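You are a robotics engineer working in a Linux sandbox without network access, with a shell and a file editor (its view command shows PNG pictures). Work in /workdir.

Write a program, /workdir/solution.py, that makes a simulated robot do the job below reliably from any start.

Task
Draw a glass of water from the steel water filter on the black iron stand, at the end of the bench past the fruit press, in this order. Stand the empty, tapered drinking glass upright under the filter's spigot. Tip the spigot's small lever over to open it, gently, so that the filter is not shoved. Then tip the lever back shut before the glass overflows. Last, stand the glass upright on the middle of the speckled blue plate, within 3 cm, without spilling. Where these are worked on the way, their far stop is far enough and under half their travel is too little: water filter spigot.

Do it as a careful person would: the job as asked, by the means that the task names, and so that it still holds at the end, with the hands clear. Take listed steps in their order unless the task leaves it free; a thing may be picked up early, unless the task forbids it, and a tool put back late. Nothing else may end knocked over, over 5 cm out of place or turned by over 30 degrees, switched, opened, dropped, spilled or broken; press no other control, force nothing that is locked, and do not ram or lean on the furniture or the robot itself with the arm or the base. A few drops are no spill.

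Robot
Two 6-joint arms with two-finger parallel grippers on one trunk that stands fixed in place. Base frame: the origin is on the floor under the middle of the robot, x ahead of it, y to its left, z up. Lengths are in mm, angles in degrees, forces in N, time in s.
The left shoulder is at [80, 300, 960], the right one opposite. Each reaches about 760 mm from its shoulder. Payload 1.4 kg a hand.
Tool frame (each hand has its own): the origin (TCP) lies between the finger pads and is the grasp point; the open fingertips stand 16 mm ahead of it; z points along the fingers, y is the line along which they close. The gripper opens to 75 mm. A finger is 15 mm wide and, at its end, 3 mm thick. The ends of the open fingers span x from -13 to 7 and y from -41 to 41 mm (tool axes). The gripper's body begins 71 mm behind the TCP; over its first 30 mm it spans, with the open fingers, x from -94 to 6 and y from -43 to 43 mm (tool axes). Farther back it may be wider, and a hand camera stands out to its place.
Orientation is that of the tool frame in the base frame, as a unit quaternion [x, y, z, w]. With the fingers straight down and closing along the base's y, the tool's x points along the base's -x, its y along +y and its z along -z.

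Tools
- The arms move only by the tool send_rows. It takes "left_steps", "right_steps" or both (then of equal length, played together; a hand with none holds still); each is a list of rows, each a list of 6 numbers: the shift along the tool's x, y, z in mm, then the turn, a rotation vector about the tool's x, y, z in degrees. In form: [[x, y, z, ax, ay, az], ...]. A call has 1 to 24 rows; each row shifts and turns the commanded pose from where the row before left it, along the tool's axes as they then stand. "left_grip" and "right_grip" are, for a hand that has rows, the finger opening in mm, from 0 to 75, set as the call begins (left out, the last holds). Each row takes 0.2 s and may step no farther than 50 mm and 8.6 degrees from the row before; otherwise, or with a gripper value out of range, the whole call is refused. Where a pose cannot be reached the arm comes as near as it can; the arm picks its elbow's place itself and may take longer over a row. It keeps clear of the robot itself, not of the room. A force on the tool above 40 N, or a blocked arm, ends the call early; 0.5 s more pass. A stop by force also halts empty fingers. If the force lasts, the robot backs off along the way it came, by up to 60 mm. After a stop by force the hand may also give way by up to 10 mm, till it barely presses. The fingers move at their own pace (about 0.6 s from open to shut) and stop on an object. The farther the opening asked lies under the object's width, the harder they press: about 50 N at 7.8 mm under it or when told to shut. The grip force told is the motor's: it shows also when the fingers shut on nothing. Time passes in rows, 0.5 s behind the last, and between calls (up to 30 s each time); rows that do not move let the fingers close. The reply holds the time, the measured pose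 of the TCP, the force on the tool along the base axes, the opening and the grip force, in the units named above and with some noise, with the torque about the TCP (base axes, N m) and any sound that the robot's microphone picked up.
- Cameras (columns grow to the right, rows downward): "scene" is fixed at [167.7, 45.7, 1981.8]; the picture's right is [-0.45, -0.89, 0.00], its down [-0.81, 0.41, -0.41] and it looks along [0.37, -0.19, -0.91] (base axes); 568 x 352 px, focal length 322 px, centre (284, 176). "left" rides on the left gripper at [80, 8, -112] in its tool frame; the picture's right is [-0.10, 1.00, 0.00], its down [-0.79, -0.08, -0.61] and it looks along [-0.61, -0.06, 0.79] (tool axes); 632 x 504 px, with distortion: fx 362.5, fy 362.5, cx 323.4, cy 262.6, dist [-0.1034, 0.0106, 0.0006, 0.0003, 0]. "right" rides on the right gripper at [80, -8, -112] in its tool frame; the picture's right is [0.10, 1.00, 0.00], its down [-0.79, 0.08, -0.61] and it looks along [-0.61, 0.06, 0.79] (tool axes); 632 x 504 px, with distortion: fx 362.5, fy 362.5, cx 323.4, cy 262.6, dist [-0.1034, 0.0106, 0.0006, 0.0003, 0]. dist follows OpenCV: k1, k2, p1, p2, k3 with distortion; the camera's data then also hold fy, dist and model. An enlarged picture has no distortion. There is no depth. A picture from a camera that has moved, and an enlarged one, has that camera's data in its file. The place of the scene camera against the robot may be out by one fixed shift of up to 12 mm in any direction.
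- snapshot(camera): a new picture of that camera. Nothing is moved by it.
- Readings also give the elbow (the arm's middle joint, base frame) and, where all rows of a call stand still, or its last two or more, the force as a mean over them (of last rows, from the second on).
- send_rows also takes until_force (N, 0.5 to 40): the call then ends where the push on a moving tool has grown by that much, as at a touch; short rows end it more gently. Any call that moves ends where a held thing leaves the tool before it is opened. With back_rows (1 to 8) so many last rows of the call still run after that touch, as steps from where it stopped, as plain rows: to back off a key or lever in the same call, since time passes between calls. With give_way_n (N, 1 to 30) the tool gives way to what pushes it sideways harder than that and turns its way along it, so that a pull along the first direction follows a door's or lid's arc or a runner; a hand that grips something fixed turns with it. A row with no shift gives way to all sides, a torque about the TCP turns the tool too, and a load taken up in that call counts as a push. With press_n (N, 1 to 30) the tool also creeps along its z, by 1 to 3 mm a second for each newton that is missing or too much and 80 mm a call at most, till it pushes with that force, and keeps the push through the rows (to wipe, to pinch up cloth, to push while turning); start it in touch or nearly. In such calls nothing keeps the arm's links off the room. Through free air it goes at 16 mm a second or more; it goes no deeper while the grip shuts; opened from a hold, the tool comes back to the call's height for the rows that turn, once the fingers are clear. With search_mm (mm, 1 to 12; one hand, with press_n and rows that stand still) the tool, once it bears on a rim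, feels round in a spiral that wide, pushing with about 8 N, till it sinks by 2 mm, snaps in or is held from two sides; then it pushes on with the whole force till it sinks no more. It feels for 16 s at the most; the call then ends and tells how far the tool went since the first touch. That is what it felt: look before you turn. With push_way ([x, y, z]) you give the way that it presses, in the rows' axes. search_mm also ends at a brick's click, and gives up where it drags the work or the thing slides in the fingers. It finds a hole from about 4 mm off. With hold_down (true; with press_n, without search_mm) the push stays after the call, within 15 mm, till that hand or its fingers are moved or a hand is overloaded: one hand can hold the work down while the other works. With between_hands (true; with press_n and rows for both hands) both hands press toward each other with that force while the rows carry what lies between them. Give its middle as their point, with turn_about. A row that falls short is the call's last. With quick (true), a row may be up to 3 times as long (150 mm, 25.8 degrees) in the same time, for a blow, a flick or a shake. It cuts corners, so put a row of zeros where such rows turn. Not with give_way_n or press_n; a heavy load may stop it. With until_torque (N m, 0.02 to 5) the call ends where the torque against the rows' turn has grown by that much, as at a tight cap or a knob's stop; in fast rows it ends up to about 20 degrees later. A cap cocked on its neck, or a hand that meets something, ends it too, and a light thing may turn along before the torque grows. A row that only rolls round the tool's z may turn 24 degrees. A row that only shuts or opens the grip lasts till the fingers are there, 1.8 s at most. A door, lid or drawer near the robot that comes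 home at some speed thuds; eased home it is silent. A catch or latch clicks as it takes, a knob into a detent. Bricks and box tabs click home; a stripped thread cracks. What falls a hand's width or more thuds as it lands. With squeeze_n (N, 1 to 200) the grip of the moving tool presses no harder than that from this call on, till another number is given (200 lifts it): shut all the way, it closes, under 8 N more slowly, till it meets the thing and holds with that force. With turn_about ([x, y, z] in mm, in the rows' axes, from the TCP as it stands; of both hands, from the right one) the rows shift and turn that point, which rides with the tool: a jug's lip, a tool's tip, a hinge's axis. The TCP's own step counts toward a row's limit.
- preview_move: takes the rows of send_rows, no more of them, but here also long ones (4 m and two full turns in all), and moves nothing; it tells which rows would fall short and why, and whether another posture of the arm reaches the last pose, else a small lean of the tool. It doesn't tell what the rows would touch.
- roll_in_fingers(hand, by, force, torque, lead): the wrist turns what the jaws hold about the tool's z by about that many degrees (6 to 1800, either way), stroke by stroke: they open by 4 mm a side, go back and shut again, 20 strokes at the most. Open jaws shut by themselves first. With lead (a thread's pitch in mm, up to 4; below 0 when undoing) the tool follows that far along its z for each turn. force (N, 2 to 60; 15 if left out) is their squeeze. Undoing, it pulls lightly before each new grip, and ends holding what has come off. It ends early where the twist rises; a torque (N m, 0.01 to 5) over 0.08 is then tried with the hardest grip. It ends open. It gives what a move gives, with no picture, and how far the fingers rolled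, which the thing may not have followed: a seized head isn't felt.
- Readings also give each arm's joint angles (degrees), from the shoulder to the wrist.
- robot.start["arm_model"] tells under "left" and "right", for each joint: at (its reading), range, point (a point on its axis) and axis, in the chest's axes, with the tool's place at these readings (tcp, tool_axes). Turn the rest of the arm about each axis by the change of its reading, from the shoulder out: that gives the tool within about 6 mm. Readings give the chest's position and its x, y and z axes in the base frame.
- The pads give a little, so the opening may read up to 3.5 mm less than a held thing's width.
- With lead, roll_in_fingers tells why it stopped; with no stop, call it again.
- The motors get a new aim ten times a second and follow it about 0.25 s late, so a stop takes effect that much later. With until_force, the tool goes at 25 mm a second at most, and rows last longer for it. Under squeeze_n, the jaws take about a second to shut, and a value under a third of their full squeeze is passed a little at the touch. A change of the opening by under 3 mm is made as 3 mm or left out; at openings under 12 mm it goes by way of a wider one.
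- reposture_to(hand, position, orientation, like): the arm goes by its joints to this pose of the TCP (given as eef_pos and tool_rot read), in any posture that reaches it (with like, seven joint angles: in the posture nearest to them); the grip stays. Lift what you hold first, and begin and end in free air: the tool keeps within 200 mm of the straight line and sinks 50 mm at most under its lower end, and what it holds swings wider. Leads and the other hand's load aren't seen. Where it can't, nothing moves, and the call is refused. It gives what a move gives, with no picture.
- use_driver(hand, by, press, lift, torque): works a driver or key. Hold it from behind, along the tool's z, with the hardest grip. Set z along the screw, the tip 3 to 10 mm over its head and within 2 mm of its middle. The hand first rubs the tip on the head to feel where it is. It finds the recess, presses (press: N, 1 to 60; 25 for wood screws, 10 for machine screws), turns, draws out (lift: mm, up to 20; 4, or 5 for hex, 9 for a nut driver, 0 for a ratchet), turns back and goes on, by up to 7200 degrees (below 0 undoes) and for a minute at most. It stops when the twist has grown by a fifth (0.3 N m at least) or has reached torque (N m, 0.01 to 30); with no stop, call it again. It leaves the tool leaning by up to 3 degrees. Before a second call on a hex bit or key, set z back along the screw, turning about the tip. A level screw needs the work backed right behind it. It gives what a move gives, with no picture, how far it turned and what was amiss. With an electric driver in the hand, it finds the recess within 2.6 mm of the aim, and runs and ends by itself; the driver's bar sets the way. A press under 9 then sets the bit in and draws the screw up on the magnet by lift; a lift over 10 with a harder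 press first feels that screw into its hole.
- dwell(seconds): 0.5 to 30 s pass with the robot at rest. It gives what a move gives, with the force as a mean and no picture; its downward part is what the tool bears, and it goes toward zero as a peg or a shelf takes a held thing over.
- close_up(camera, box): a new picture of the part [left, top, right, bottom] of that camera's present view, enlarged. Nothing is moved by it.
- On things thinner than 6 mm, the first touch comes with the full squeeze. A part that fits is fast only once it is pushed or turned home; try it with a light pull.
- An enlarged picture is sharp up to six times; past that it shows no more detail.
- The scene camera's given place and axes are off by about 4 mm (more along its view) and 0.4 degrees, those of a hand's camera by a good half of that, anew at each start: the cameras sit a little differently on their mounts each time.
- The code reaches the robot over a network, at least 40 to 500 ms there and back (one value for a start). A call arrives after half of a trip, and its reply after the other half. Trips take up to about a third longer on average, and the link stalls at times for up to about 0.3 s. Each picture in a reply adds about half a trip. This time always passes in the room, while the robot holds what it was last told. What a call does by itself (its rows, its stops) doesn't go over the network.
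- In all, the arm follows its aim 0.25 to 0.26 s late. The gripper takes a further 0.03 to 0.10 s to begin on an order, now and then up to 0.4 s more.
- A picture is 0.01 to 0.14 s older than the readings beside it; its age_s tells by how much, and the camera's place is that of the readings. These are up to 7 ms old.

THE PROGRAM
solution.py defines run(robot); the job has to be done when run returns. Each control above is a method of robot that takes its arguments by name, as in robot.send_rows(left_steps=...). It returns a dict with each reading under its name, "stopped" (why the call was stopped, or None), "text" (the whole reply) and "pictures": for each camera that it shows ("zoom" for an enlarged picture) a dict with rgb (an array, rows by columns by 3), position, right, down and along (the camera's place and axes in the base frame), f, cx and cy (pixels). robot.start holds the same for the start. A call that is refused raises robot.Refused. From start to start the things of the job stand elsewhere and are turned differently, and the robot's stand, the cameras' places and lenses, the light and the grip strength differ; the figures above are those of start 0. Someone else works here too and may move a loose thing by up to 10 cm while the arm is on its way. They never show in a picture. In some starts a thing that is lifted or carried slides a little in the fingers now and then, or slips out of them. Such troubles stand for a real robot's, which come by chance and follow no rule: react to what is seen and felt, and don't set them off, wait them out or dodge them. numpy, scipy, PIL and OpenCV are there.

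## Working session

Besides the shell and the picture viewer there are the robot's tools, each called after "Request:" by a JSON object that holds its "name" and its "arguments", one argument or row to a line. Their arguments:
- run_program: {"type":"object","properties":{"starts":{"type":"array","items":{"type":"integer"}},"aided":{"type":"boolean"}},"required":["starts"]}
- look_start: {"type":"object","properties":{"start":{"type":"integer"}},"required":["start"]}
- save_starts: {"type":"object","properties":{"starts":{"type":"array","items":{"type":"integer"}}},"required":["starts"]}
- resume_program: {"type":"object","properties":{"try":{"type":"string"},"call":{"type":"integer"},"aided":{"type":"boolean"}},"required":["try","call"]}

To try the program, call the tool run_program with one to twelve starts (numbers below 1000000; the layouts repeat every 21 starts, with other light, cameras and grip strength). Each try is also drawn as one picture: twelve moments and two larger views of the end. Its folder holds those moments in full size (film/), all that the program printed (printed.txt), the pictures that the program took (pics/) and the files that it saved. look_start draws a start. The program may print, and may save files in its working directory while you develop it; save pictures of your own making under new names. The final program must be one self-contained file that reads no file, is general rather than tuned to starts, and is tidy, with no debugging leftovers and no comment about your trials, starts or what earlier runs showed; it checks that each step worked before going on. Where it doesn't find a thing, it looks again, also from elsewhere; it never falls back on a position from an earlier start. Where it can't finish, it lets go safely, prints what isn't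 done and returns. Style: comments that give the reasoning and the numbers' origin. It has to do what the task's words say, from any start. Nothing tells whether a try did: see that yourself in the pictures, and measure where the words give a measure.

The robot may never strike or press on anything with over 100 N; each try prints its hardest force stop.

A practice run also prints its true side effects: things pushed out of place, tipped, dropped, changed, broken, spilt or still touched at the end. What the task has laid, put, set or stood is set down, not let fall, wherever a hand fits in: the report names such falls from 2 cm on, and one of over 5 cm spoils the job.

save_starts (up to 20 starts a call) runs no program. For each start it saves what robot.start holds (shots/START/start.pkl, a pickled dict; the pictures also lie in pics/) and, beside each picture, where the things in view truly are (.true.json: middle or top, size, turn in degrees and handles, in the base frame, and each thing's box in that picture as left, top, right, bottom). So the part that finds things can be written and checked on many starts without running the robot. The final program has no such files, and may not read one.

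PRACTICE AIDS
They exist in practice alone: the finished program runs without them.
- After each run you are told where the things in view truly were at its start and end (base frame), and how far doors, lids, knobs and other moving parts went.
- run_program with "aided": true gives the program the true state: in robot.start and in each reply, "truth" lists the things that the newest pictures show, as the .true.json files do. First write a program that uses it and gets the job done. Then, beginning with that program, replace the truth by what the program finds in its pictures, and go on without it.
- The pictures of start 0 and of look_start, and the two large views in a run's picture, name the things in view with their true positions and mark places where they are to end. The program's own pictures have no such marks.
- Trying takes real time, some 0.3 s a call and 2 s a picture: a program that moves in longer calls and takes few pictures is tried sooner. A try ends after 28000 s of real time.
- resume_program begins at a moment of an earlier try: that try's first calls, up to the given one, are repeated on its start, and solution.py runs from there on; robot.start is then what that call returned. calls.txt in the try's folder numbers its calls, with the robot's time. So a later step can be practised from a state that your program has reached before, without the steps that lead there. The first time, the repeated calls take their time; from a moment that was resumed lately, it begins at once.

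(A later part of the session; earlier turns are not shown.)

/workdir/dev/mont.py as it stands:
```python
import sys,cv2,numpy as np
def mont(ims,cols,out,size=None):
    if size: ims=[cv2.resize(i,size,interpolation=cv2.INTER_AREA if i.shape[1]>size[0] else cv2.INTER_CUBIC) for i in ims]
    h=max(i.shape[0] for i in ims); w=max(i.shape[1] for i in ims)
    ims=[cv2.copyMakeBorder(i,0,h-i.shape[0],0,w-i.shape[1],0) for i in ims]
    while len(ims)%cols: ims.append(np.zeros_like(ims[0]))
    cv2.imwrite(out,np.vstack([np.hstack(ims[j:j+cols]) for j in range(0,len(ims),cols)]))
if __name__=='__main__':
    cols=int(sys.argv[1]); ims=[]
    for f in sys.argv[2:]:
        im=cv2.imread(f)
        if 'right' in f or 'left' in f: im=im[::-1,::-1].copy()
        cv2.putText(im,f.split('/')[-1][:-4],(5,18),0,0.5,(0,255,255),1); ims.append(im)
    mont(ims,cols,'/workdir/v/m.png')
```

View /workdir/v/m.png

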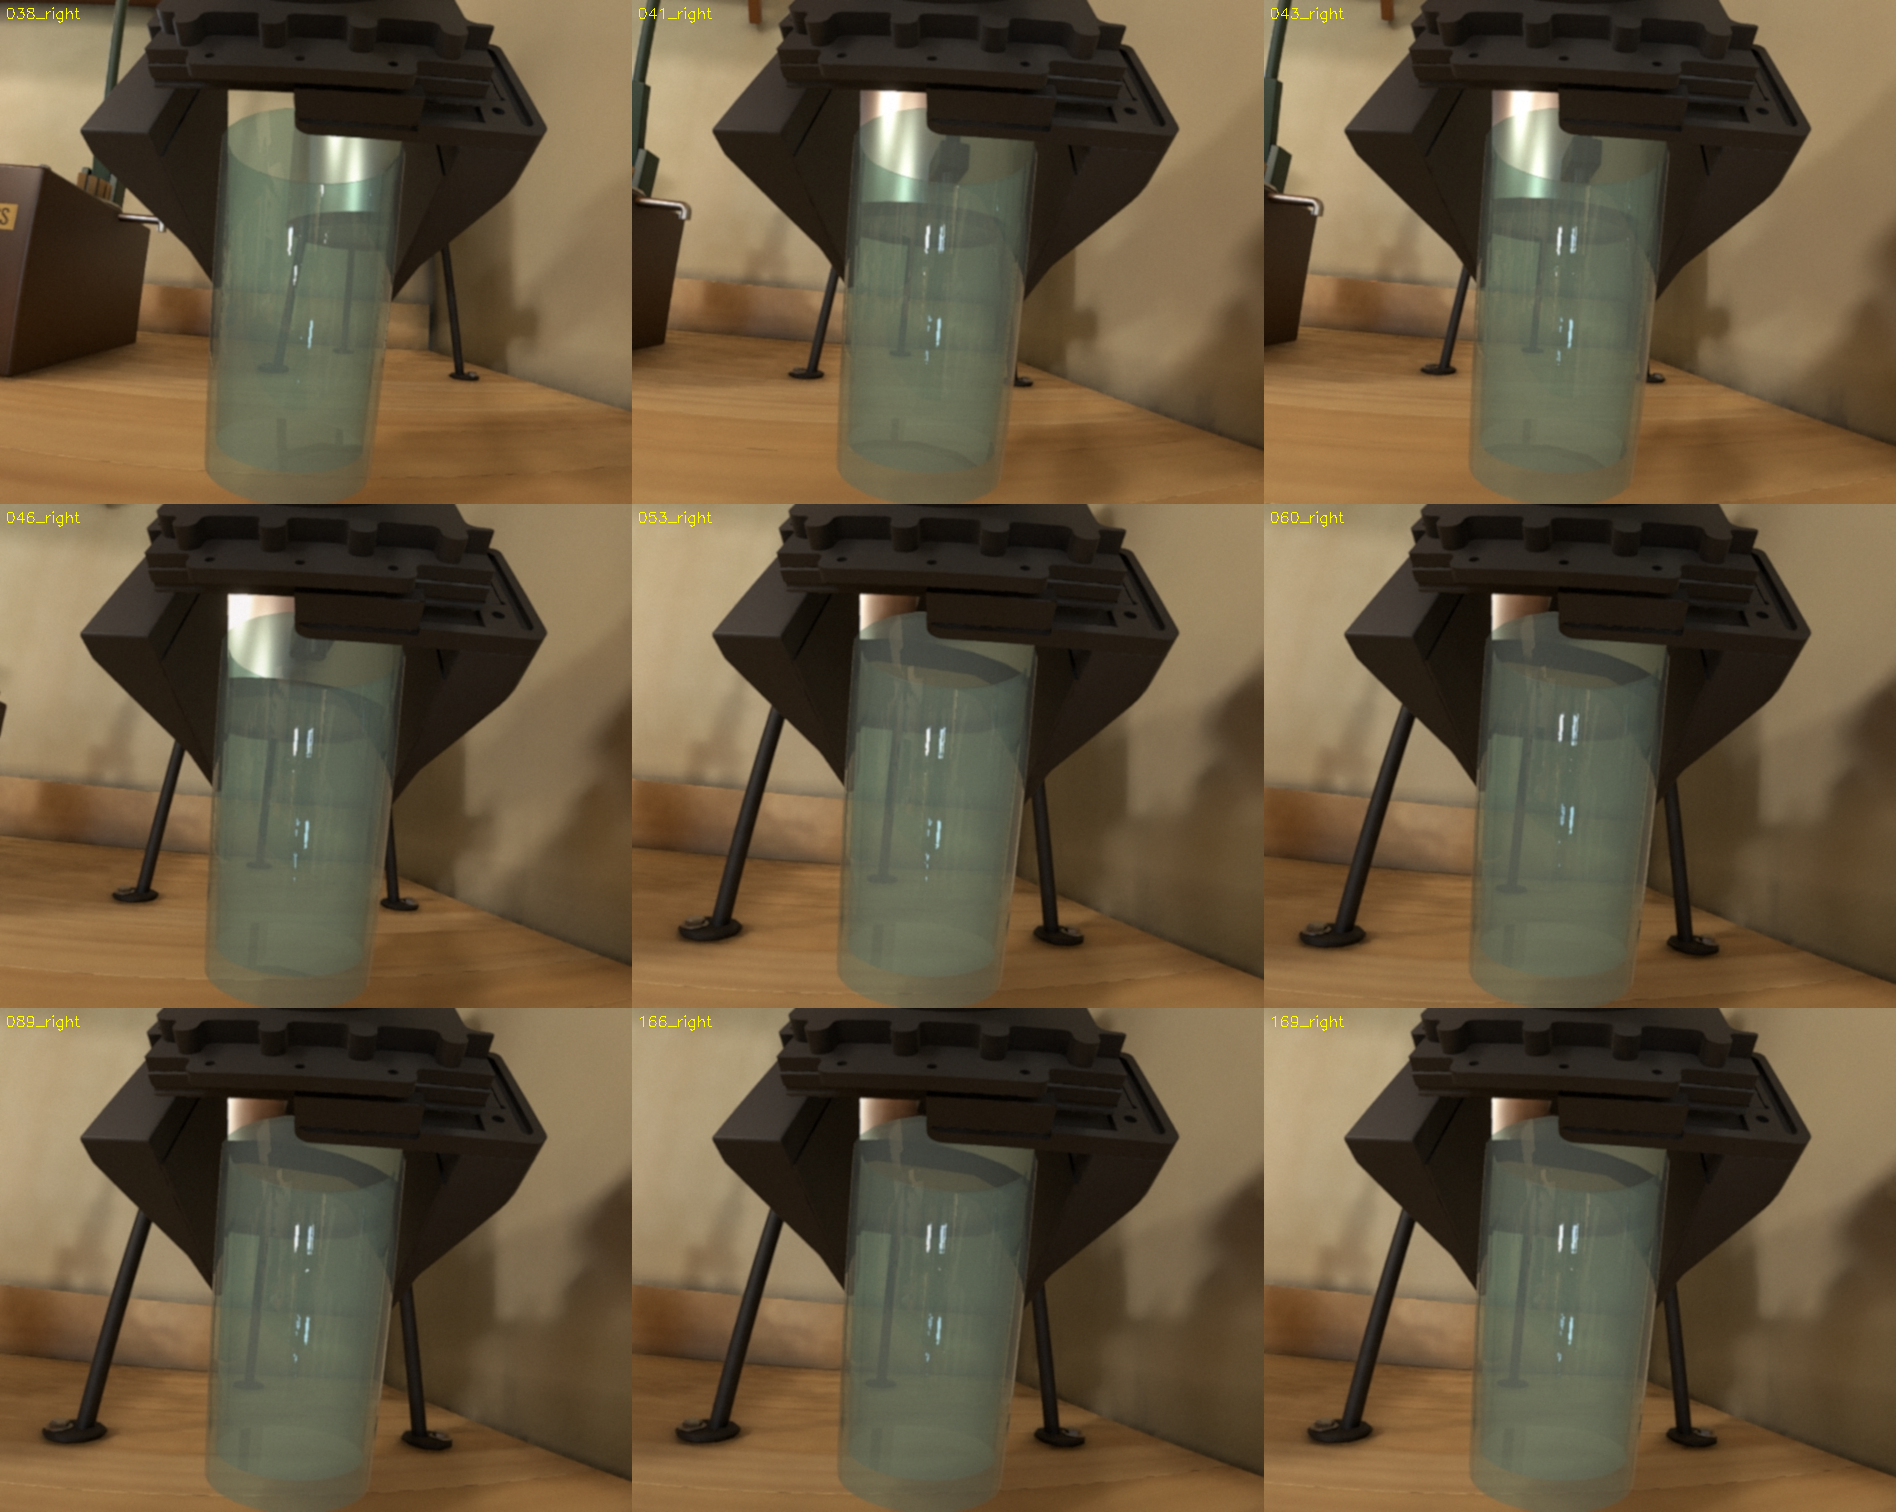

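```bash
cd /workdir; sed -n 300,570p src/60_job.py
```

```text
        yaw = heading(hand.axes[:, 2])
        if slid:  # up by the rim, the open fingers have only 2 mm of room and would drag the glass along
            foot = np.r_[self.glass[:2], max(self.glass[2], self.bench[2])]
            hand.move(*self.beside(foot, yaw, 4, self.GRASP, self.PITCH), stride=8)
        if hand.axes[2, 2] > -0.7:  # a steeper hand is above everything
            hand.move(hand.place - 75 * level(yaw) + 6 * UP, stride=12)

    # ------------------------------------------------------------ under the spigot

    def spot(self):
        """The place on the bench for the glass: 7 mm in front of the nozzle, to keep the gripper from the filter."""
        return self.spigot[:3] - 10 * level(self.spigot[5]) - SPIGOT.HEIGHT * UP

    def in_lane(self, place):
        """A place, drawn back to the lane if it lies farther out."""
        front = level(self.spigot[5])
        return place[:3] - front * max((place[:3] - self.spot()) @ front + self.LANE, 0)

    def lane_end(self):
        """The place from which the glass goes in under the spigot."""
        return self.spot() - self.LANE * level(self.hand.radial(self.spigot))

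    def fill_glass(self):
        """Stand the glass under the spigot and fill it, leaving out what is already done."""
        self.shut_spigot()
        if self.water < self.GLASSFUL:
            self.find_spigot()
            self.find_glass()
            if apart(self.glass, self.spot()) > 12:  # a little stricter than the check before the lever is opened
                self.stand_under_spigot()
            self.draw_water()

    def stand_under_spigot(self):
        """Carry the glass along the lane, and then straight in between the stand's legs."""
        self.pick()
        yaw, spot = self.hand.radial(self.spigot), self.spot()
        if apart(self.glass, spot) > 60:  # a nearer one has nothing in its way
            near_plate = self.plate is not None and min(
                apart(self.plate, place) for place in (self.glass, self.in_lane(self.glass))) < self.AROUND_PLATE
            height = self.HIGH if near_plate else self.LOW
            self.carry(self.in_lane(self.glass), height)
            self.carry(self.lane_end(), height, yaw)
            self.carry(self.glass, self.LOW)
        self.carry(spot, self.LOW, yaw, stride=12)
        self.set_down(spot)

    def post_watcher(self):
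        """Put the left hand where it sees the glass from the side, past the press and under the right arm.

        Gives the glass's state as that hand sees it.
        """
        watcher = self.other
        watcher.rise(self.bench[2] + self.CLEAR)
        # Both lines of sight pass in front of the press. From 56 cm off, the hand keeps clear of the other arm.
        for yaw in self.spigot[5] + np.array([-58, -66]):
            place, axes = self.beside(self.spot(), yaw, 560, self.CLEAR, 35)
            watcher.swing(place, axes)
            watcher.move(place - 55 * UP)
            # A wrist that is 6 degrees off puts things 8 cm off at this range.
            state = watcher.sight(GLASS, np.r_[self.glass[:3], 0, 0, 0], 90)
            state = None if state is None else watcher.sight(GLASS, state, 30)
            if state is not None:
                return state
            watcher.move(place)
        raise Trouble("the left hand does not see the glass under the spigot")

    def stays(self, watched):
        """Whether the watcher still sees the glass's rim within 7 mm of where it was."""
        state, view = self.other.sight(GLASS, watched, 20), self.other.view()
        if state is None:
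            return False
        rims = view.project([seen[:3] + turn(seen[3:6]) @ (GLASS.HEIGHT * UP) for seen in (state, watched)])
        return apart(*rims) < 7 * view.scale(watched[:3])

    # ------------------------------------------------------------ the lever

    def at_lever(self, pitch, back=0.0, up=0.0):
        """The pose that pinches the lever by its sides. All pitches lie on one circle around its pivot."""
        frame = turn(self.spigot[5] * UP)
        place = self.spigot[:3] + frame @ (turn([0, pitch, 0]) @ self.PINCH + [-back, 0, up])
        return place, frame @ attitude(0, pitch)

    def sight_lever(self, pitch, back):
        """Measure the spigot from this far in front of the lever."""
        self.hand.reach(*self.at_lever(pitch, back, 3), 10, 3)
        state = self.hand.sight_standing(SPIGOT, self.spigot, 15)
        if state is None:
            raise Trouble("the spigot is no longer where the hand was going")
        self.spigot = state

    def pinches(self):
        """Whether the fingers are on the 12 mm lever. Shut, they have passed over it; at 24, they hold the block."""
        return 9 < self.hand.opening < 15

    def pinch(self, pitch):
        """Grip the lever hard, a little higher or lower after a miss."""
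        for _ in range(3):
            self.hand.grip(0)
            if self.pinches():
                return
            self.spigot[2] += 4 if self.hand.opening > 12 else -4
            self.hand.move(*self.at_lever(pitch), stride=5, grip=34)
        raise Trouble("the fingers do not get hold of the lever")

    def tip(self, start, end):
        """Turn the pinched lever about its pivot, and let it snap home. Gives the time at which the turn ended.

        A push that is hard enough to tip the lever can slide the whole filter on its stand; a twist cannot.
        """
        self.hand.trace(lambda t: self.at_lever(start + (end - start) * t), abs(end - start) / 7, free=False)
        ended = self.hand.time
        self.hand.grip(26)  # 7 mm of room on each side
        return ended

    def draw_water(self):
        """Open the spigot over the glass, and shut it when the portion has run."""
        hand = self.hand
        self.face_glass()
        watched = self.post_watcher()
        self.find_glass()
        self.facing = False
        hand.move(*self.at_lever(0, 100, 5), stride=25, grip=34)
        # Two looks on the way in, so that the last 28 mm are gone in the posture in which it was measured.
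        self.sight_lever(-12, 55)
        self.sight_lever(self.SHUT_PITCH, 28)
        # The rim is 32 mm in radius inside; take off the nozzle's 6 and a centimetre for the arm's error.
        if apart(self.glass, self.spot()) > 15:
            raise Trouble("the glass does not stand under the nozzle")
        self.stood = True
        hand.reach(*self.at_lever(self.SHUT_PITCH), 5, 2)
        self.pinch(self.SHUT_PITCH)
        if not self.stays(watched):
            raise Trouble("the glass has been moved from under the spigot")
        gauge, before, clicks = Gauge(self.other, watched), self.water, hand.clicks

        self.open_since = hand.time  # from here on, any mishap has the lever tipped back first
        self.open_since = self.tip(self.SHUT_PITCH, self.OPEN_PITCH) - self.OPENING
        snapped = hand.clicks > clicks
        self.pinch(self.OPEN_PITCH)
        self.let_run(gauge)
        self.shut_spigot()

        # If no surface shows, the clock's figure stands, provided that the lever was heard to snap open.
        self.water = gauge.read() or (self.water if snapped else before)
        print(f"The glass holds about {self.water:.0f} ml.")
        if self.water < self.GLASSFUL:
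            raise Trouble("too little water has run")
        self.park(self.other)
        hand.move(*self.at_lever(0, 100, 5), stride=25, grip=75)
        self.face_glass()

    def let_run(self, gauge):
        """Wait until the water that runs while the lever is tipped back will just complete the portion.

        It reckons on from the last good reading, so a gauge that shows nothing leaves it to the clock.
        """
        hand, when, water, flow = self.hand, self.open_since, self.water, self.FLOW
        lap = 2.0  # seconds that a reading takes, until one has been timed
        while (left := when + (self.PORTION - water) / flow - self.SHUTTING - hand.time) > lap:
            asked, reading = hand.time, gauge.read()
            hand.pause(0.5)  # pictures come without the time
            lap = hand.time - asked
            # A reading that has hardly risen is not the water's surface.
            if reading > water + 0.3 * self.FLOW * (asked - when):
                when, water = asked + 0.3 * (lap - 0.5), reading  # the picture is taken early in the lap
                flow = max(self.FLOW, (water - self.water) / (when - self.open_since))
        time.sleep(max(left, 0))

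    def shut_spigot(self):
        """Tip the lever back at once if it may be open, and only then take the time to look at it."""
        hand = self.hand
        if self.open_since is None:
            return
        for _ in range(3):
            if not self.pinches():
                hand.move(*self.at_lever(self.OPEN_PITCH), stride=15, grip=34)
                self.pinch(self.OPEN_PITCH)
            ended = self.tip(self.OPEN_PITCH, self.SHUT_PITCH) - self.OPENING
            hand.move(*self.at_lever(-15, 40, 3), stride=20, grip=34)
            state = hand.sight_standing(SPIGOT, self.spigot, 15)
            self.spigot = self.spigot if state is None else state
            if SPIGOT.is_shut(hand.look(self.spigot[:3], 2 * SPIGOT.size), self.spigot):
                self.water, self.open_since = self.water + self.FLOW * (ended - self.open_since), None
                return
        raise Trouble("the spigot does not shut")

    # ------------------------------------------------------------ onto the plate

    def sight_plate(self, slack, enough=None):
        """Measure the plate with the hand's camera, around the glass in front of it."""
        state = self.hand.sight(PLATE, self.plate, slack, GLASS.points(self.glass), enough)
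        if state is not None:
            self.plate = np.r_[state[:3], 0, 0, 0]
        return state is not None

    def follow_plate(self):
        """Ask the scene camera where the plate now lies; if the arm hides it, the last place stands."""
        state = next(self.overhead.seek(PLATE, self.plate, (120, 120)), self.plate)
        self.plate = np.r_[state[:2], self.bench[2:]]

    def stand_on_plate(self):
        """Stand the full glass on the plate's middle. For a far plate, it is set down for the other hand to take."""
        self.find_plate()
        if not self.hand.reaches(self.plate):
            if not self.other.reaches(self.glass):
                self.fetch_glass()
                self.set_down(self.glass)
            self.park(self.hand)
            self.hand, self.other, self.facing = self.other, self.hand, False
        self.fetch_glass()
        self.carry_onto_plate()
        self.park(self.hand)
        off = self.off_middle()
        print(f"The glass stands {off:.0f} mm from the plate's middle.")
        # The task allows 30 mm; the rest is kept for the error of this measure.
        if off > 24:
            raise Trouble("the glass is too far from the plate's middle")
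        self.served = True

    def fetch_glass(self):
        """Take the glass and carry it low, for as long as a plate that is moved by 10 cm cannot come in the way."""
        self.find_glass()
        self.pick()
        if apart(self.glass, self.spot()) < self.LANE - 15:
            self.carry(self.lane_end(), self.LOW, stride=12)
        way, near = apart(self.glass, self.plate), self.AROUND_PLATE + 90
        if way > near + 30:
            place = self.in_lane(self.plate[:3] + (self.glass - self.plate)[:3] * near / way)
            self.carry(place, self.LOW, self.hand.radial(place))

    def carry_onto_plate(self):
        """Carry the glass over the rim and set it down, measuring the plate twice on the way."""
        hand = self.hand
        for _ in range(4):
            self.follow_plate()
            if not hand.reaches(self.plate):
                raise Trouble("the plate has been moved out of this hand's reach")
            yaw = hand.radial(self.plate)
            # From 7 cm short of the middle, the camera sees two thirds of the rim.
            self.carry(self.plate[:3] - 70 * level(yaw), self.HIGH, yaw)
            if self.sight_plate(45):
                break
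        else:
            raise Trouble("the hand does not see the plate")
        self.bench[2] = self.plate[2]
        # Once inside the rim the glass can go lower. Only the far quarter of the rim shows from here.
        self.carry(self.plate[:3] - 35 * level(yaw), self.HIGH - 10, stride=10, firm=False)
        if not self.sight_plate(15, enough=0.3):
            raise Trouble("the plate is no longer where the hand was going")
        self.set_down(self.plate[:3] - self.SHORT * level(yaw), PLATE.WELL)

    def off_middle(self):
        """How far the standing glass is from the plate's middle.

        The scene camera tells best, for it looks from above and its own error is the same for both.
        """
        plate = self.overhead.sight(PLATE, self.plate, 40)
        foot = None if plate is None else self.overhead.glass_on(plate)
        if foot is not None:
            return apart(foot, plate)
        self.find_glass()
        if not self.sight_plate(40):
            raise Trouble("the plate is not seen around the glass")
        return apart(self.glass, self.plate)


def run(robot):
    Job(robot).do()
```

```bash
cd /workdir; sed -n 418,470p solution.py; cat src/35_camera.py src/50_gauge.py; cat dev/build.sh dev/final.sh; ls dev; cat /tmp/ed.py
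```

```text
    middle, size, pitch, play = -7.0, 65.0, 1.5, (3, 15)
    SHUT = -25.0    # open, the lever leans as far the other way
    HEIGHT = 196.0  # of the pivot over the bench, given by the stand
    BLOCK = rounded_box((-15, -12, -22.5), (35, 12, -0.5), 1.6)
    NOZZLE = np.vstack([ring(6, -22, 20), ring(6, -35.5, 20), ring(5, -36.5, 20)]) - [3.3, 0, 0]
    LEVER = rounded_box((-3, -6, 0), (3, 6, 22), 2.3)

    def parts(self, state):
        return [self.BLOCK, self.NOZZLE, self.LEVER @ turn([0, state[6], 0]).T]

    def is_shut(self, view, state):
        """Seen from the front and below, only the shut lever's tip stands out dark against the tank."""
        tip = turn([0, self.SHUT, 0]) @ (17 * UP) + np.outer([0, -12, 12], [0, 1, 0])
        on, *beside = view.read(view.cue("dark", 2.0), view.project(state[:3] + tip @ turn(state[3:6]).T))
        return on - max(beside) > 0.7  # black plastic against steel gives twice that


GLASS, PLATE, SPIGOT = Glass(), Plate(), Spigot()


# ---------------------------------------------------------------- the cameras

class Camera:
    """What the scene camera and the hands' cameras have in common."""

    wobble = 0.4  # degrees by which its stated axes may be off

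    def __init__(self, robot, name):
        self.robot, self.name = robot, name

    def view(self, picture=None):
        """A picture as a View. Without a picture, it only serves to project."""
        return View(picture or self.robot.start["pictures"][self.name])

    def look(self, point=None, size=None):
        """A new View: the whole picture, or enlarged so that `size` mm around `point` fill its height."""
        if point is None:
            return self.view(self.robot.snapshot(camera=self.name)["pictures"][self.name])
        whole = self.view()
        # Enlarging past six times adds nothing.
        half = whole.size * np.clip(size * whole.scale(point) / whole.size[1], 1 / 6, 0.98) / 2
        middle = np.clip(whole.project(point), half, whole.size - half)
        box = [int(side) for side in np.r_[middle - half, middle + half]]
        return self.view(self.robot.close_up(camera=self.name, box=box)["pictures"]["zoom"])

    def sight(self, shape, guess, slack, hidden=None, enough=None):
        """The state of a thing within `slack` mm of the guess, or None if it is not seen there.

        `hidden` holds the corners of something that stands in front of it, and
        `enough` the share of its outline that has to show, if not the usual one.
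        """
        view = self.look(guess[:3] + shape.middle * UP, shape.size + 2 * slack)
# ---------------------------------------------------------------- the cameras

class Camera:
    """What the scene camera and the hands' cameras have in common."""

    wobble = 0.4  # degrees by which its stated axes may be off

    def __init__(self, robot, name):
        self.robot, self.name = robot, name

    def view(self, picture=None):
        """A picture as a View. Without a picture, it only serves to project."""
        return View(picture or self.robot.start["pictures"][self.name])

    def look(self, point=None, size=None):
        """A new View: the whole picture, or enlarged so that `size` mm around `point` fill its height."""
        if point is None:
            return self.view(self.robot.snapshot(camera=self.name)["pictures"][self.name])
        whole = self.view()
        # Enlarging past six times adds nothing.
        half = whole.size * np.clip(size * whole.scale(point) / whole.size[1], 1 / 6, 0.98) / 2
        middle = np.clip(whole.project(point), half, whole.size - half)
        box = [int(side) for side in np.r_[middle - half, middle + half]]
        return self.view(self.robot.close_up(camera=self.name, box=box)["pictures"]["zoom"])

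    def sight(self, shape, guess, slack, hidden=None, enough=None):
        """The state of a thing within `slack` mm of the guess, or None if it is not seen there.

        `hidden` holds the corners of something that stands in front of it, and
        `enough` the share of its outline that has to show, if not the usual one.
        """
        view = self.look(guess[:3] + shape.middle * UP, shape.size + 2 * slack)
        if hidden is not None:
            view.hide(hidden)
        spread = np.r_[slack, slack, slack, self.wobble, self.wobble, shape.play]
        state, share = shape.measure(view, guess, slack, spread)
        return state if share >= (enough or shape.enough) else None


class Overhead(Camera):
    """The scene camera. It tells where things are to a few centimetres, which the hand's camera then refines."""

    def __init__(self, robot):
        super().__init__(robot, "scene")

    def seek(self, shape, around, half):
        """The likely states of a thing within `half` (x, y) of a state, best first."""
        view = self.look()
        # The steps are about a pixel for the small things, and coarser for the plate's broad rim.
        for _, guess in shape.search(view, around, half, 8 if shape is PLATE else 3, 8 if shape is GLASS else 4):
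            if shape is not GLASS:
                guess = self.sight(shape, guess, 20)
            elif not GLASS.plausible(view, guess):  # from above it is too faint to be fitted
                guess = None
            if guess is not None:
                yield guess

    def glass_on(self, plate):
        """The foot of a glass near the middle of a plate as this camera has sighted it, or None."""
        well = np.r_[plate[:3] + PLATE.WELL * UP, 0, 0, 0]
        state = self.sight(GLASS, well, 40)
        if state is None:
            return None
        # Its distance from the camera is unsure, so follow the line of sight down to the plate.
        ray = state[:3] - self.view().origin
        return state[:3] + ray * (well[2] - state[2]) / ray[2]


# ---------------------------------------------------------------- the water

class Gauge:
    """Reads the water in the glass from the side, through a camera that stands still.

    Water makes the glass paler up to its surface. Taking off the picture from
    before the water ran removes the background, and a step along the height is
    not upset by a change of exposure.
    """

    HEIGHTS = np.arange(Glass.FLOOR, Glass.HEIGHT - 1)
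    WINDOW = 8      # mm that are compared below and above the surface
    LEAST = 0.06    # water gives a step of over 0.1 in log brightness, a moving shadow about a third of that

    def __init__(self, camera, glass):
        self.camera, self.glass = camera, glass
        self.before, self.highest = self.profile(), 0.0

    def profile(self):
        """The brightness up the middle of the glass. The median drops glints."""
        view = self.camera.look(self.glass[:3] + GLASS.middle * UP, 1.3 * GLASS.size)
        across = np.outer(span(18, 1.5), level(heading(self.glass[:3] - view.origin) + 90))
        points = self.glass[:3] + (self.HEIGHTS[:, None, None] * UP + across) @ turn(self.glass[3:6]).T
        return -np.median(view.read(view.cue("dark", 1.0), view.project(points)), axis=1)

    def read(self):
        """The millilitres in the glass, or 0 if no surface shows."""
        steps = np.convolve(self.profile() - self.before, np.repeat([-1, 1], self.WINDOW), "valid") / self.WINDOW
        water = GLASS.volume(self.HEIGHTS[np.argmax(steps) + self.WINDOW])
        if steps.max() < self.LEAST or water < self.highest:  # the level cannot fall
            return 0.0
        self.highest = water
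        return water
cd /workdir; cat src/[1-9]*.py dev/logger.py > solution.py; python -m py_compile solution.py
cd /workdir; python3 - <<'PY'
import glob
open('solution.py','w').write('\n\n\n'.join(open(f).read().strip('\n') for f in sorted(glob.glob('src/[1-9]*.py')))+'\n')
PY
base.py
brief.sh
build.sh
calls.py
e1.py
e10.py
e11.py
e12.py
e2.py
e3.py
e4.py
e5.py
e6.py
e7.py
e8.py
e9.py
faults.py
final.sh
fits.py
hx.py
kin.py
logger.py
mont.py
show.py
t1.py
t10.py
t11.py
t12.py
t13.py
t14.py
t15.py
t16.py
t17.py
t18.py
t19.py
t2.py
t20.py
t21.py
t22.py
t23.py
t24.py
t25.py
t26.py
t27.py
t3.py
t4.py
t5.py
t6.py
t7.py
t8.py
t9.py
t_held.py
t_lever.py
t_track.py
import re
def sub(f,a,b):
    s=open(f).read(); assert s.count(a)==1,(f,a,s.count(a)); open(f,'w').write(s.replace(a,b))
def between(f,a,b,new):
    s=open(f).read(); i=s.index(a); j=s.index(b,i) if b else len(s); open(f,'w').write(s[:i]+new+s[j:])
```

```bash
cd /workdir; cat dev/logger.py; cat dev/calls.py; cat dev/brief.sh; cat runs/030_start220/pics/009_zoom.json; echo; cat runs/030_start220/pics/053_right.json; ls runs/030_start220/pics | head -40
```

```text
import pickle, traceback, resource
np.set_printoptions(precision=1,suppress=True,linewidth=200)
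class Logged:
    def __init__(s,r): s._r=r; s.start=r.start; s.Refused=r.Refused; s.n=0; s.last=r.start; s.f=open('fits.txt','w',buffering=1); s.p=open('stream.pkl','wb'); s.put('start',r.start)
    def put(s,*a): pickle.dump(a,s.p); s.p.flush()
    def say(s,t): s.f.write(t+'\n')
    def __getattr__(s,n):
        f=getattr(s._r,n)
        def g(**k):
            o=f(**k); s.n+=1; s.last=dict({a:b for a,b in o.items() if a!='pictures'},call=n,args=k); s.put('call',s.n,s.last)
            if 'time' in o:
                ex=[x[:170] for x in o['text'].split('\n') if not x.startswith(('left_','right_','time','chest','right joints','left joints'))]
                side='left' if 'left_steps' in k else 'right'
                tr=''
                t=true(o,'drinking glass')
                if t: tr+=f" g {t['centre'][0]:.0f} {t['centre'][1]:.0f} {t['foot_top_z'][0]:.0f} {t['tilt']}"
                t=true(o,'water filter spigot')
                if t and (t['now']>0.5 or 'lever' in str(stack()) or 'tip' in stack()): tr+=f" lever {t['now']} {t['pivot'][0]:.0f} {t['pivot'][1]:.0f}"
                s.say(f"[{s.n}] {o['time']} {'>'.join(stack()[-3:])} {side[0]} {np.round(o[side+'_eef_pos']).astype(int)} w {o[side+'_grip_width']}{tr} {ex or ''}")
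            return o
        return g
def stack():
    return [f.name for f in traceback.extract_stack() if f.name not in ('g','stack','follow','trace','move','run','do','persist','<module>','_run_code','_run_module_as_main','run_path','_run_module_code')]
def true(l,name):
    t=[t for t in l.get('truth',[]) if t['name']==name]
    return t[0] if t else None
_run=run; _measure=Shape.measure; _look=Camera.look
def _keep(v):
    return dict({k:x for k,x in v.__dict__.items() if k!='cues'},rgb=cv2.imencode('.png',v.rgb.astype('uint8'),[cv2.IMWRITE_PNG_COMPRESSION,0])[1],clear=np.packbits(v.clear>0.5))
def look(self,*a,**k):
    v=_look(self,*a,**k); _R.put('view',_R.n,self.name,_keep(v)); return v
Camera.look=look
def measure(shape,view,guess,slack,spread,*a,**k):
    st,q=_measure(shape,view,guess,slack,spread,*a,**k); l=_R.last; n=type(shape).__name__; tr=''
    t=true(l,{'Glass':'drinking glass','Plate':'dinner plate','Spigot':'water filter spigot'}.get(n,''))
    if t:
        p=np.array(t['pivot']) if n=='Spigot' else np.r_[t['centre'][:2],t['foot_top_z'][0]]
        tr=f"err {np.round(st[:3]-p).astype(int)}"
    _R.say(f"  [{_R.n}] {l['args'].get('camera')} {n} {np.round(st[:3]).astype(int)} {st[3:]} q {q:.2f} {tr}")
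    _R.put('fit',_R.n,n,st,q,np.array(guess),slack,np.array(spread),np.packbits(view.clear>0.5))
    return st,q
Shape.measure=measure
_held=Glass.measure_held
def held(shape,view,state,pinch,axle):
    st,q=_held(shape,view,state,pinch,axle); t=true(_R.last,'drinking glass'); tr=''
    if t: tr=f"err {np.round(st[:3]-np.r_[t['centre'][:2],t['foot_top_z'][0]]).astype(int)}"
    _R.say(f"  [{_R.n}] held d {np.round(st[:5]-state[:5]).astype(int)} q {q:.2f} {tr}")
    _R.put('fit',_R.n,'Glass',st,q,np.array(state),0,None,np.packbits(view.clear>0.5))
    return st,q
Glass.measure_held=held
_read=Gauge.read
def read(self):
    v=_read(self); _R.say(f"  [{_R.n}] gauge {v:.0f}"); return v
Gauge.read=read
_follow=Arm.follow
def follow(self,path,free=True,grip=None,**o):
    try: _follow(self,path,free,grip,**o)
    finally:
        _R.put('lead',dict(i=_R.n,name=self.name,free=free,goal=np.array(path[-1]),angles=self.angles.copy(),sag=self.sag.copy(),drag=self.drag.copy(),bias=self.bias.copy(),aim=self.aim,place=self.place,axes=self.axes,opening=self.opening))
Arm.follow=follow
_print=print
def print(*a): _R.say('PRINT '+' '.join(map(str,a))); _print(*a)
def run(robot):
    global _R
    _R=Logged(robot)
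    try: _run(_R)
    finally: _R.say(f"peak {resource.getrusage(resource.RUSAGE_SELF).ru_maxrss/1024:.0f} MB cpu {time.process_time():.0f} s")
import pickle,sys
log=pickle.load(open(sys.argv[1]+'/log.pkl','rb'))
a,b=int(sys.argv[2]),int(sys.argv[3])
for i,(t,l) in list(enumerate(log))[a:b]:
    if 'right_eef_pos' in l: print(i,t,l['time'],l['right_eef_pos'],l['right_joint angles'],'F',l['right_force'],'w',l['right_grip_width'],l['right_grip_force'],[x[:200] for x in l['text'].split('\n') if not x.startswith(('left_','right_','time','chest','right joints','left joints'))])
    else: print(i,t,l['text'][:60])
for d in /workdir/runs/$1_*; do echo "== $d"; grep -E "PRINT|stopped|stops|heard|peak" $d/fits.txt | grep -v "heard: click" | cut -c1-230; done
{"position": [457.7, -401.4, 1084.5], "right": [0.1897, 0.9785, -0.0819], "down": [-0.2076, 0.1215, 0.9706], "along": [0.9597, -0.167, 0.2262], "f": 615.2, "cx": 319.9, "cy": 434.9, "age_s": 0.07}
{"position": [568.3, -428.2, 982.3], "right": [0.1759, 0.9805, -0.0885], "down": [-0.1536, 0.1162, 0.9813], "along": [0.9723, -0.1589, 0.1711], "f": 362.5, "cx": 323.4, "cy": 262.6, "fy": 362.5, "dist": [-0.1034, 0.0106, 0.0006, 0.0003, 0], "model": "radial", "age_s": 0.082}000_left.json
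000_left.png
000_right.json
000_right.png
000_scene.json
000_scene.png
001_scene.json
001_scene.png
002_zoom.json
002_zoom.png
003_scene.json
003_scene.png
004_zoom.json
004_zoom.png
005_scene.json
005_scene.png
009_zoom.json
009_zoom.png
010_zoom.json
010_zoom.png
012_right.json
012_right.png
014_zoom.json
014_zoom.png
016_zoom.json
016_zoom.png
021_zoom.json
021_zoom.png
025_zoom.json
025_zoom.png
027_right.json
027_right.png
031_right.json
031_right.png
033_right.json
033_right.png
036_right.json
036_right.png
038_right.json
038_right.png
```

```bash
cd /workdir/runs/030_start220/pics; python3 /workdir/dev/mont.py 3 004_zoom.png 009_zoom.png 010_zoom.png 179_zoom.png 180_zoom.png 183_right.png
```

```text
(no output)
```

View /workdir/v/m.png

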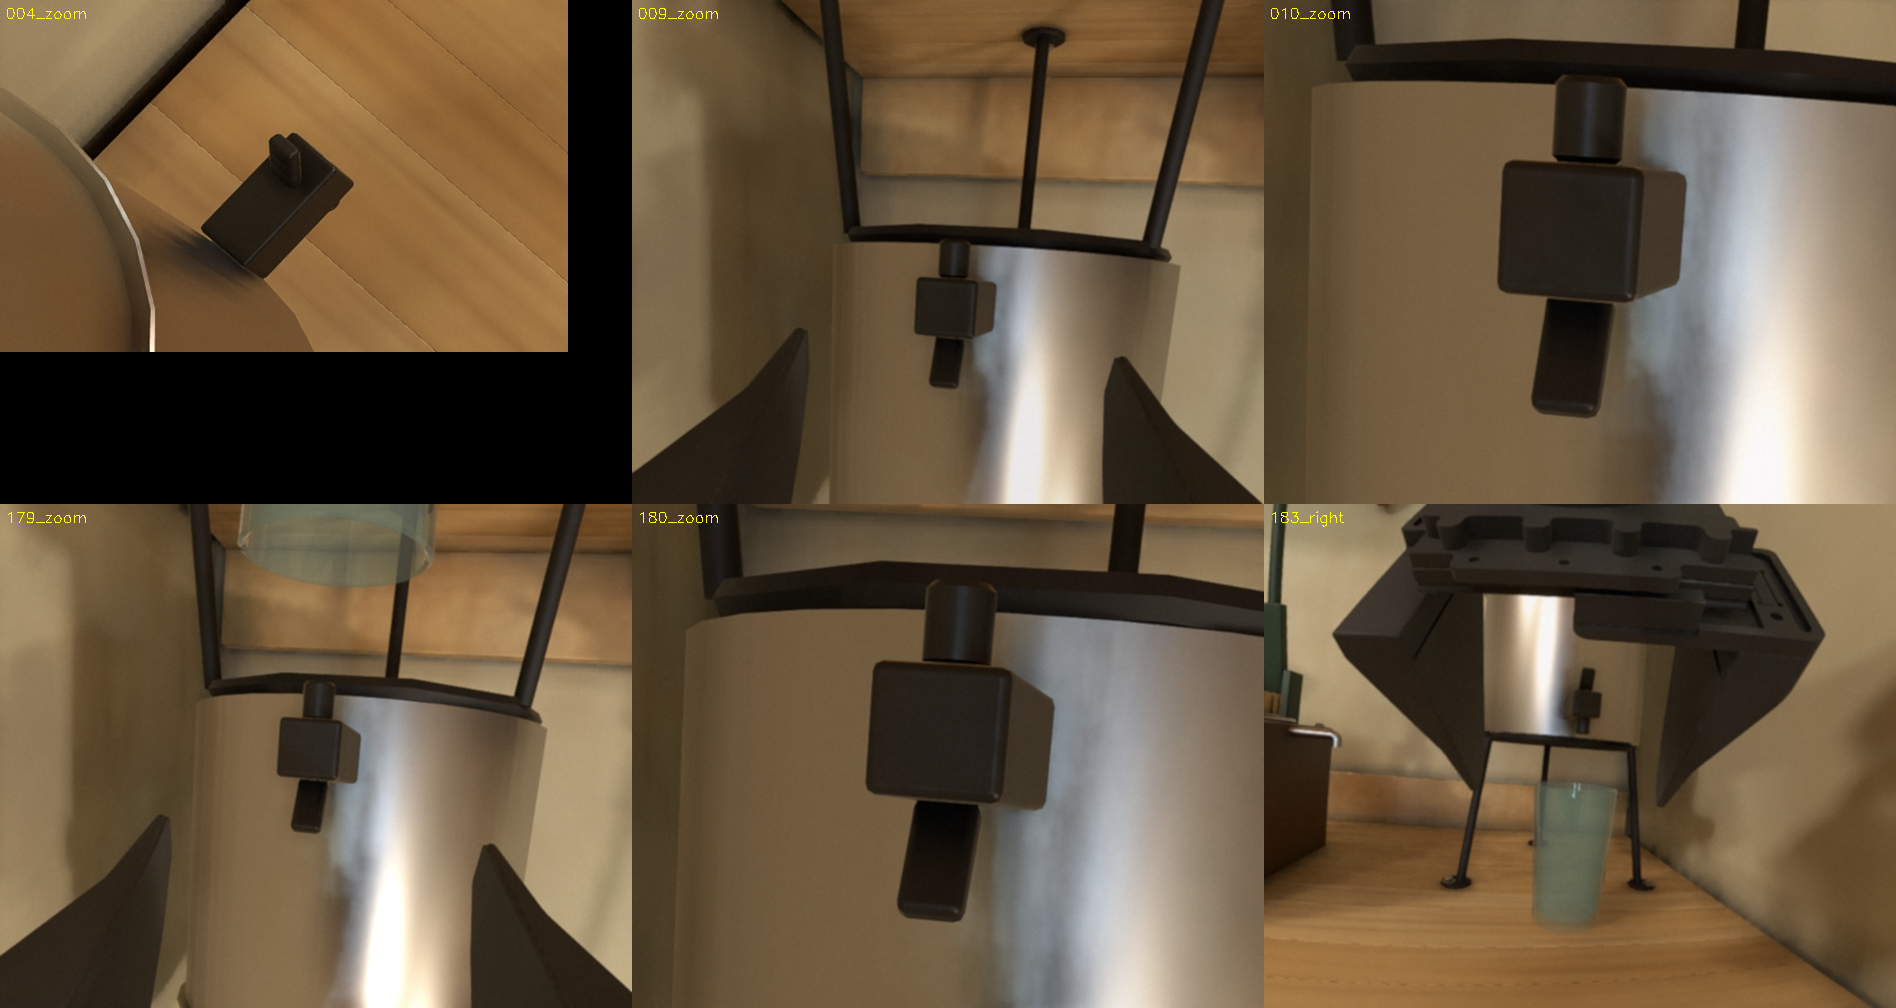

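```bash
cd /workdir; cp solution.py dev/final_v1.py; sh dev/build.sh; md5sum solution.py; df -h /workdir | tail -1; nproc
```

```text
f0a03caaefda13bc68ed5f0ab5b00b4f  solution.py
/dev/vda        252G  7.2G   75G   9% /
2
```

Request:
{"name": "run_program", "arguments": {
  "starts": [220],
  "aided": true
}}

```text
start 220: the program ran to its end; ended at 222 s after 163 calls; force stops 0; side effects: none; picture: runs/031_start220/film.png
truly, at the start (base frame, mm): drinking glass middle [474.0, -187.0, 968.0], turned -154.0 degrees; spot under the filter spigot top [685.0, -450.0, 910.0], turned -90.0 degrees; water filter spigot middle [690.0, -450.0, 1116.0], turned to -0.0 degrees (shut 0.0, open 50.0); dinner plate middle [566.0, 214.0, 921.0], turned -75.0 degrees; coffee bean jar middle [500.0, 412.0, 960.0], turned 90.0 degrees; fifth bench cabinet drawer middle [644.0, -230.0, 755.0], slid to 0.0 (shut 0.0, open 410.0); mug middle [610.0, 531.0, 954.0], turned 90.0 degrees; fourth bench cabinet top drawer middle [644.0, 510.0, 755.0], slid to 0.0 (shut 0.0, open 410.0); coffee mill crank middle [675.0, 150.0, 1073.0], turned to 0.0 degrees (shut 0.0, open 360.0)
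truly, at the end (base frame, mm): drinking glass middle [564.0, 213.0, 973.0], turned -116.0 degrees; spot under the filter spigot top [685.0, -450.0, 910.0], turned -90.0 degrees; water filter spigot middle [690.0, -449.0, 1116.0], turned to 0.0 degrees (shut 0.0, open 50.0); dinner plate middle [566.0, 214.0, 921.0], turned -75.0 degrees; coffee bean jar middle [500.0, 412.0, 960.0], turned 90.0 degrees; coffee mill crank middle [675.0, 150.0, 1073.0], turned to 0.0 degrees (shut 0.0, open 360.0); grain mill crank middle [687.0, 480.0, 1091.0], turned to 0.0 degrees (shut 0.0, open 360.0)
truly, parts that move: water filter spigot turns from 0 (shut) to 50 (open) degrees: -0 at the start, -0 to 50 on the way, 0 at the end; fifth bench cabinet drawer slides from 0 (shut) to 410 (open) mm: 0 at the start, 0 to 0 on the way, 0 at the end; fourth bench cabinet top drawer slides from 0 (shut) to 410 (open) mm: 0 at the start, 0 to 0 on the way, 0 at the end; coffee mill crank turns from 0 (shut) to 360 (open) degrees: 0 at the start, 0 to 0 on the way, 0 at the end; fruit press lever turns from 0 (shut) to 75 (open) degrees: 0 at the start, 0 to 0 on the way, 0 at the end; grain mill crank turns from 0 (shut) to 360 (open) degrees: 0 at the start, 0 to 0 on the way, 0 at the end
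The glass holds about 216 ml.
The glass stands 4 mm from the plate's middle.
```

```bash
cd /workdir; head -80 runs/031_start220/fits.txt | cut -c1-170
```

```text
  [2] scene Plate [576 224 900] [ 0.1 -0.1  0. ] q 0.96 err [ 10  10 -10]
  [4] scene Spigot [ 701 -453 1084] [  0.2  -0.1  -0.4 -26.3] q 0.98 err [  6  -3 -22]
[6] 6.0 find_spigot>lift_hand>rise r [ 304 -302 1081] w 75.1 g 474 -187 910 0 
[7] 9.4 fill_glass>find_spigot>swing r [ 590 -427 1106] w 75.1 g 474 -187 910 0 
  [8] right Spigot [ 711 -451 1105] [ -0.1   1.1   2.8 -17.6] q 0.93 err [16 -1 -1]
  [9] right Spigot [ 708 -450 1110] [ -0.3  -0.2   2.3 -20.4] q 0.94 err [13  0  4]
[10] 14.7 <genexpr>>overlook>swing r [ 372 -212 1061] w 75.1 g 474 -187 910 0 
  [12] right Glass [ 476 -180  910] [0.8 0.5 0. ] q 0.81 err [2 7 0]
[13] 18.1 stand_under_spigot>pick>reach r [ 411 -203  971] w 75.1 g 474 -187 910 0 
  [14] right Glass [ 481 -189  911] [-1. -1.  0.] q 0.84 err [ 7 -2  1]
[15] 20.6 stand_under_spigot>pick>reach r [ 445 -193  971] w 75.1 g 474 -187 910 0 
[16] 21.6 stand_under_spigot>pick>reach r [ 444 -196  974] w 75.1 g 474 -187 910 0 
  [17] right Glass [ 477 -187  908] [-0.3 -0.   0. ] q 0.80 err [ 3  0 -2]
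[18] 23.9 stand_under_spigot>pick>reach r [ 472 -188  973] w 75.1 g 474 -187 910 0 
  [19] right Glass [ 477 -186  909] [0.5 0.1 0. ] q 0.88 err [ 3  1 -1]
[20] 25.9 stand_under_spigot>pick>grip r [ 473 -189  974] w 67.3 g 474 -186 910 0 
  [21] held d [0 0 0 0 0] q 0.91 err [ 3 -1 -1]
[22] 28.6 stand_under_spigot>carry>bear r [ 474 -188  976] w 67.3 g 475 -186 911 1 
[23] 30.0 stand_under_spigot>carry>reach r [ 476 -190  990] w 67.3 g 476 -187 925 1 
  [24] held d [0 0 0 0 0] q 0.89 err [ 4 -2  0]
[25] 32.8 stand_under_spigot>carry>reach r [ 495 -248  990] w 67.3 g 495 -246 925 0 
  [26] held d [0 0 0 0 0] q 0.84 err [ 4 -1 -1]
[27] 35.7 stand_under_spigot>carry>reach r [ 518 -306  990] w 67.1 g 519 -303 925 0 
  [28] held d [0 0 0 0 0] q 0.89 err [ 3 -2 -1]
[29] 38.6 stand_under_spigot>carry>reach r [ 540 -363  989] w 67.1 g 541 -361 924 0 
  [30] held d [0 0 0 0 0] q 0.99 err [ 3 -2  0]
[31] 41.6 stand_under_spigot>carry>reach r [ 561 -420  993] w 67.1 g 562 -419 928 0 
[32] 42.6 stand_under_spigot>carry>reach r [ 564 -418  992] w 67.1 g 564 -419 926 0 
  [33] held d [0 0 0 0 0] q 0.88 err [4 1 0]
[34] 44.8 stand_under_spigot>carry>reach r [ 563 -418  989] w 67.1 g 563 -418 923 1 
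  [35] held d [0 0 0 0 0] q 0.96 err [4 0 0]
[36] 48.3 stand_under_spigot>carry>reach r [ 628 -435  990] w 67.1 g 629 -433 924 0 
  [37] held d [0 0 0 0 0] q 0.96 err [ 4 -2  0]
[38] 51.8 stand_under_spigot>carry>reach r [ 693 -448  992] w 67.1 g 694 -449 924 0 
  [39] held d [0 0 0 0 0] q 0.96 err [3 1 2]
[40] 54.0 set_down>carry>reach r [ 693 -450  981] w 67.1 g 694 -448 914 1 
  [41] held d [-1  0 -1  0  0] q 0.96 err [ 2 -3  2]
[42] 56.5 stand_under_spigot>set_down>lower r [ 695 -448  978] w 67.1 g 696 -448 911 1 
[43] 58.1 set_down>lower>bear r [ 696 -448  976] w 67.1 g 696 -448 910 1 
[44] 59.4 set_down>let_go>grip r [ 694 -448  971] w 75.1 g 696 -448 910 0 
[45] 62.2 stand_under_spigot>set_down>let_go r [ 620 -432  973] w 75.1 g 696 -448 910 0 
[46] 63.7 fill_glass>draw_water>face_glass r [ 589 -422 1003] w 75.1 g 696 -448 910 0 
[47] 66.7 draw_water>post_watcher>rise l [ 304  300 1100] w 75.1 g 696 -448 910 0 
[48] 70.5 draw_water>post_watcher>swing l [ 381   11 1100] w 75.1 g 696 -448 910 0 
[49] 71.7 fill_glass>draw_water>post_watcher l [ 382   11 1047] w 75.1 g 696 -448 910 0 
  [50] left Glass [ 725 -480  922] [ 2.2 -1.7  0. ] q 0.85 err [ 29 -32  12]
  [51] left Glass [ 697 -436  922] [ 2.2 -1.8  0. ] q 0.85 err [ 1 12 12]
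  [52] right Glass [ 698 -445  910] [-0.2  0.2  0. ] q 0.96 err [2 3 0]
[53] 76.3 fill_glass>draw_water r [ 601 -456 1132] w 34.0 g 696 -448 910 0 
[54] 78.6 draw_water>sight_lever>reach r [ 648 -451 1126] w 34.0 g 696 -448 910 0 lever -0.0 695 -450 
[55] 79.6 draw_water>sight_lever>reach r [ 646 -453 1123] w 34.0 g 696 -448 910 0 lever -0.0 695 -450 
  [56] right Spigot [ 701 -451 1108] [ -1.1   0.2   0.6 -25.1] q 0.94 err [ 6 -1  2]
[57] 81.8 draw_water>sight_lever>reach r [ 664 -453 1119] w 34.0 g 696 -448 910 0 lever -0.0 695 -450 
[58] 82.8 draw_water>sight_lever>reach r [ 664 -452 1126] w 34.0 g 696 -448 910 0 lever -0.0 695 -450 
[59] 83.8 draw_water>sight_lever>reach r [ 664 -453 1123] w 34.0 g 696 -448 910 0 lever -0.0 695 -450 
  [60] right Spigot [ 700 -448 1110] [ -0.4   0.4   0.8 -27.3] q 1.00 err [5 2 4]
[61] 87.0 fill_glass>draw_water>reach r [ 691 -448 1122] w 34.0 g 696 -448 910 0 
[62] 88.0 draw_water>pinch>grip r [ 691 -449 1122] w 11.5 g 696 -448 910 0 
  [63] left Glass [ 697 -437  922] [ 2.1 -1.7  0. ] q 0.91 err [ 1 11 12]
[65] 91.1 fill_glass>draw_water>tip r [ 701 -448 1124] w 11.5 g 696 -448 910 0 lever 34.5 695 -449 
[66] 92.1 draw_water>tip>grip r [ 700 -448 1120] w 25.6 g 696 -448 910 0 lever 50.0 695 -449 ['heard: click']
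[67] 93.1 draw_water>pinch>grip r [ 700 -448 1121] w 11.9 g 696 -448 910 0 lever 50.0 695 -449 
  [68] gauge 78
[69] 94.4 draw_water>let_run>pause r [ 700 -448 1121] w 11.9 g 696 -448 910 0 lever 50.0 695 -449 
  [70] gauge 112
[71] 95.8 draw_water>let_run>pause r [ 700 -448 1121] w 11.9 g 696 -448 910 0 lever 50.0 695 -449 
  [72] gauge 144
[73] 97.0 draw_water>let_run>pause r [ 700 -448 1121] w 11.9 g 696 -448 910 0 lever 50.0 695 -449 
[74] 99.8 draw_water>shut_spigot>tip r [ 691 -450 1117] w 11.9 g 696 -448 910 0 lever 15.4 695 -450 
[75] 100.8 shut_spigot>tip>grip r [ 691 -450 1117] w 25.7 g 696 -448 910 0 lever 0.0 695 -450 ['heard: click']
[76] 102.2 fill_glass>draw_water>shut_spigot r [ 654 -450 1118] w 33.8 g 696 -448 910 0 
  [77] right Spigot [ 700 -450 1112] [  0.2  -0.1   0.3 -27.1] q 0.87 err [5 0 6]
  [79] gauge 216
PRINT The glass holds about 216 ml.
[80] 104.5 draw_water>park>rise l [ 383   14 1099] w 75.1 g 696 -448 910 0 
[81] 108.5 draw_water>park>swing l [ 330  299 1100] w 75.1 g 696 -448 910 0 
[82] 109.9 fill_glass>draw_water r [ 598 -453 1128] w 74.5 g 696 -448 910 0 
[83] 112.7 fill_glass>draw_water>face_glass r [ 584 -416 1009] w 74.5 g 696 -448 910 0 
  [85] scene Plate [576 225 899] [0.3 0.2 0. ] q 0.96 err [ 10  11 -11]
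  [86] right Glass [ 700 -445  912] [ 1.  -0.3  0. ] q 0.94 err [4 3 2]
```

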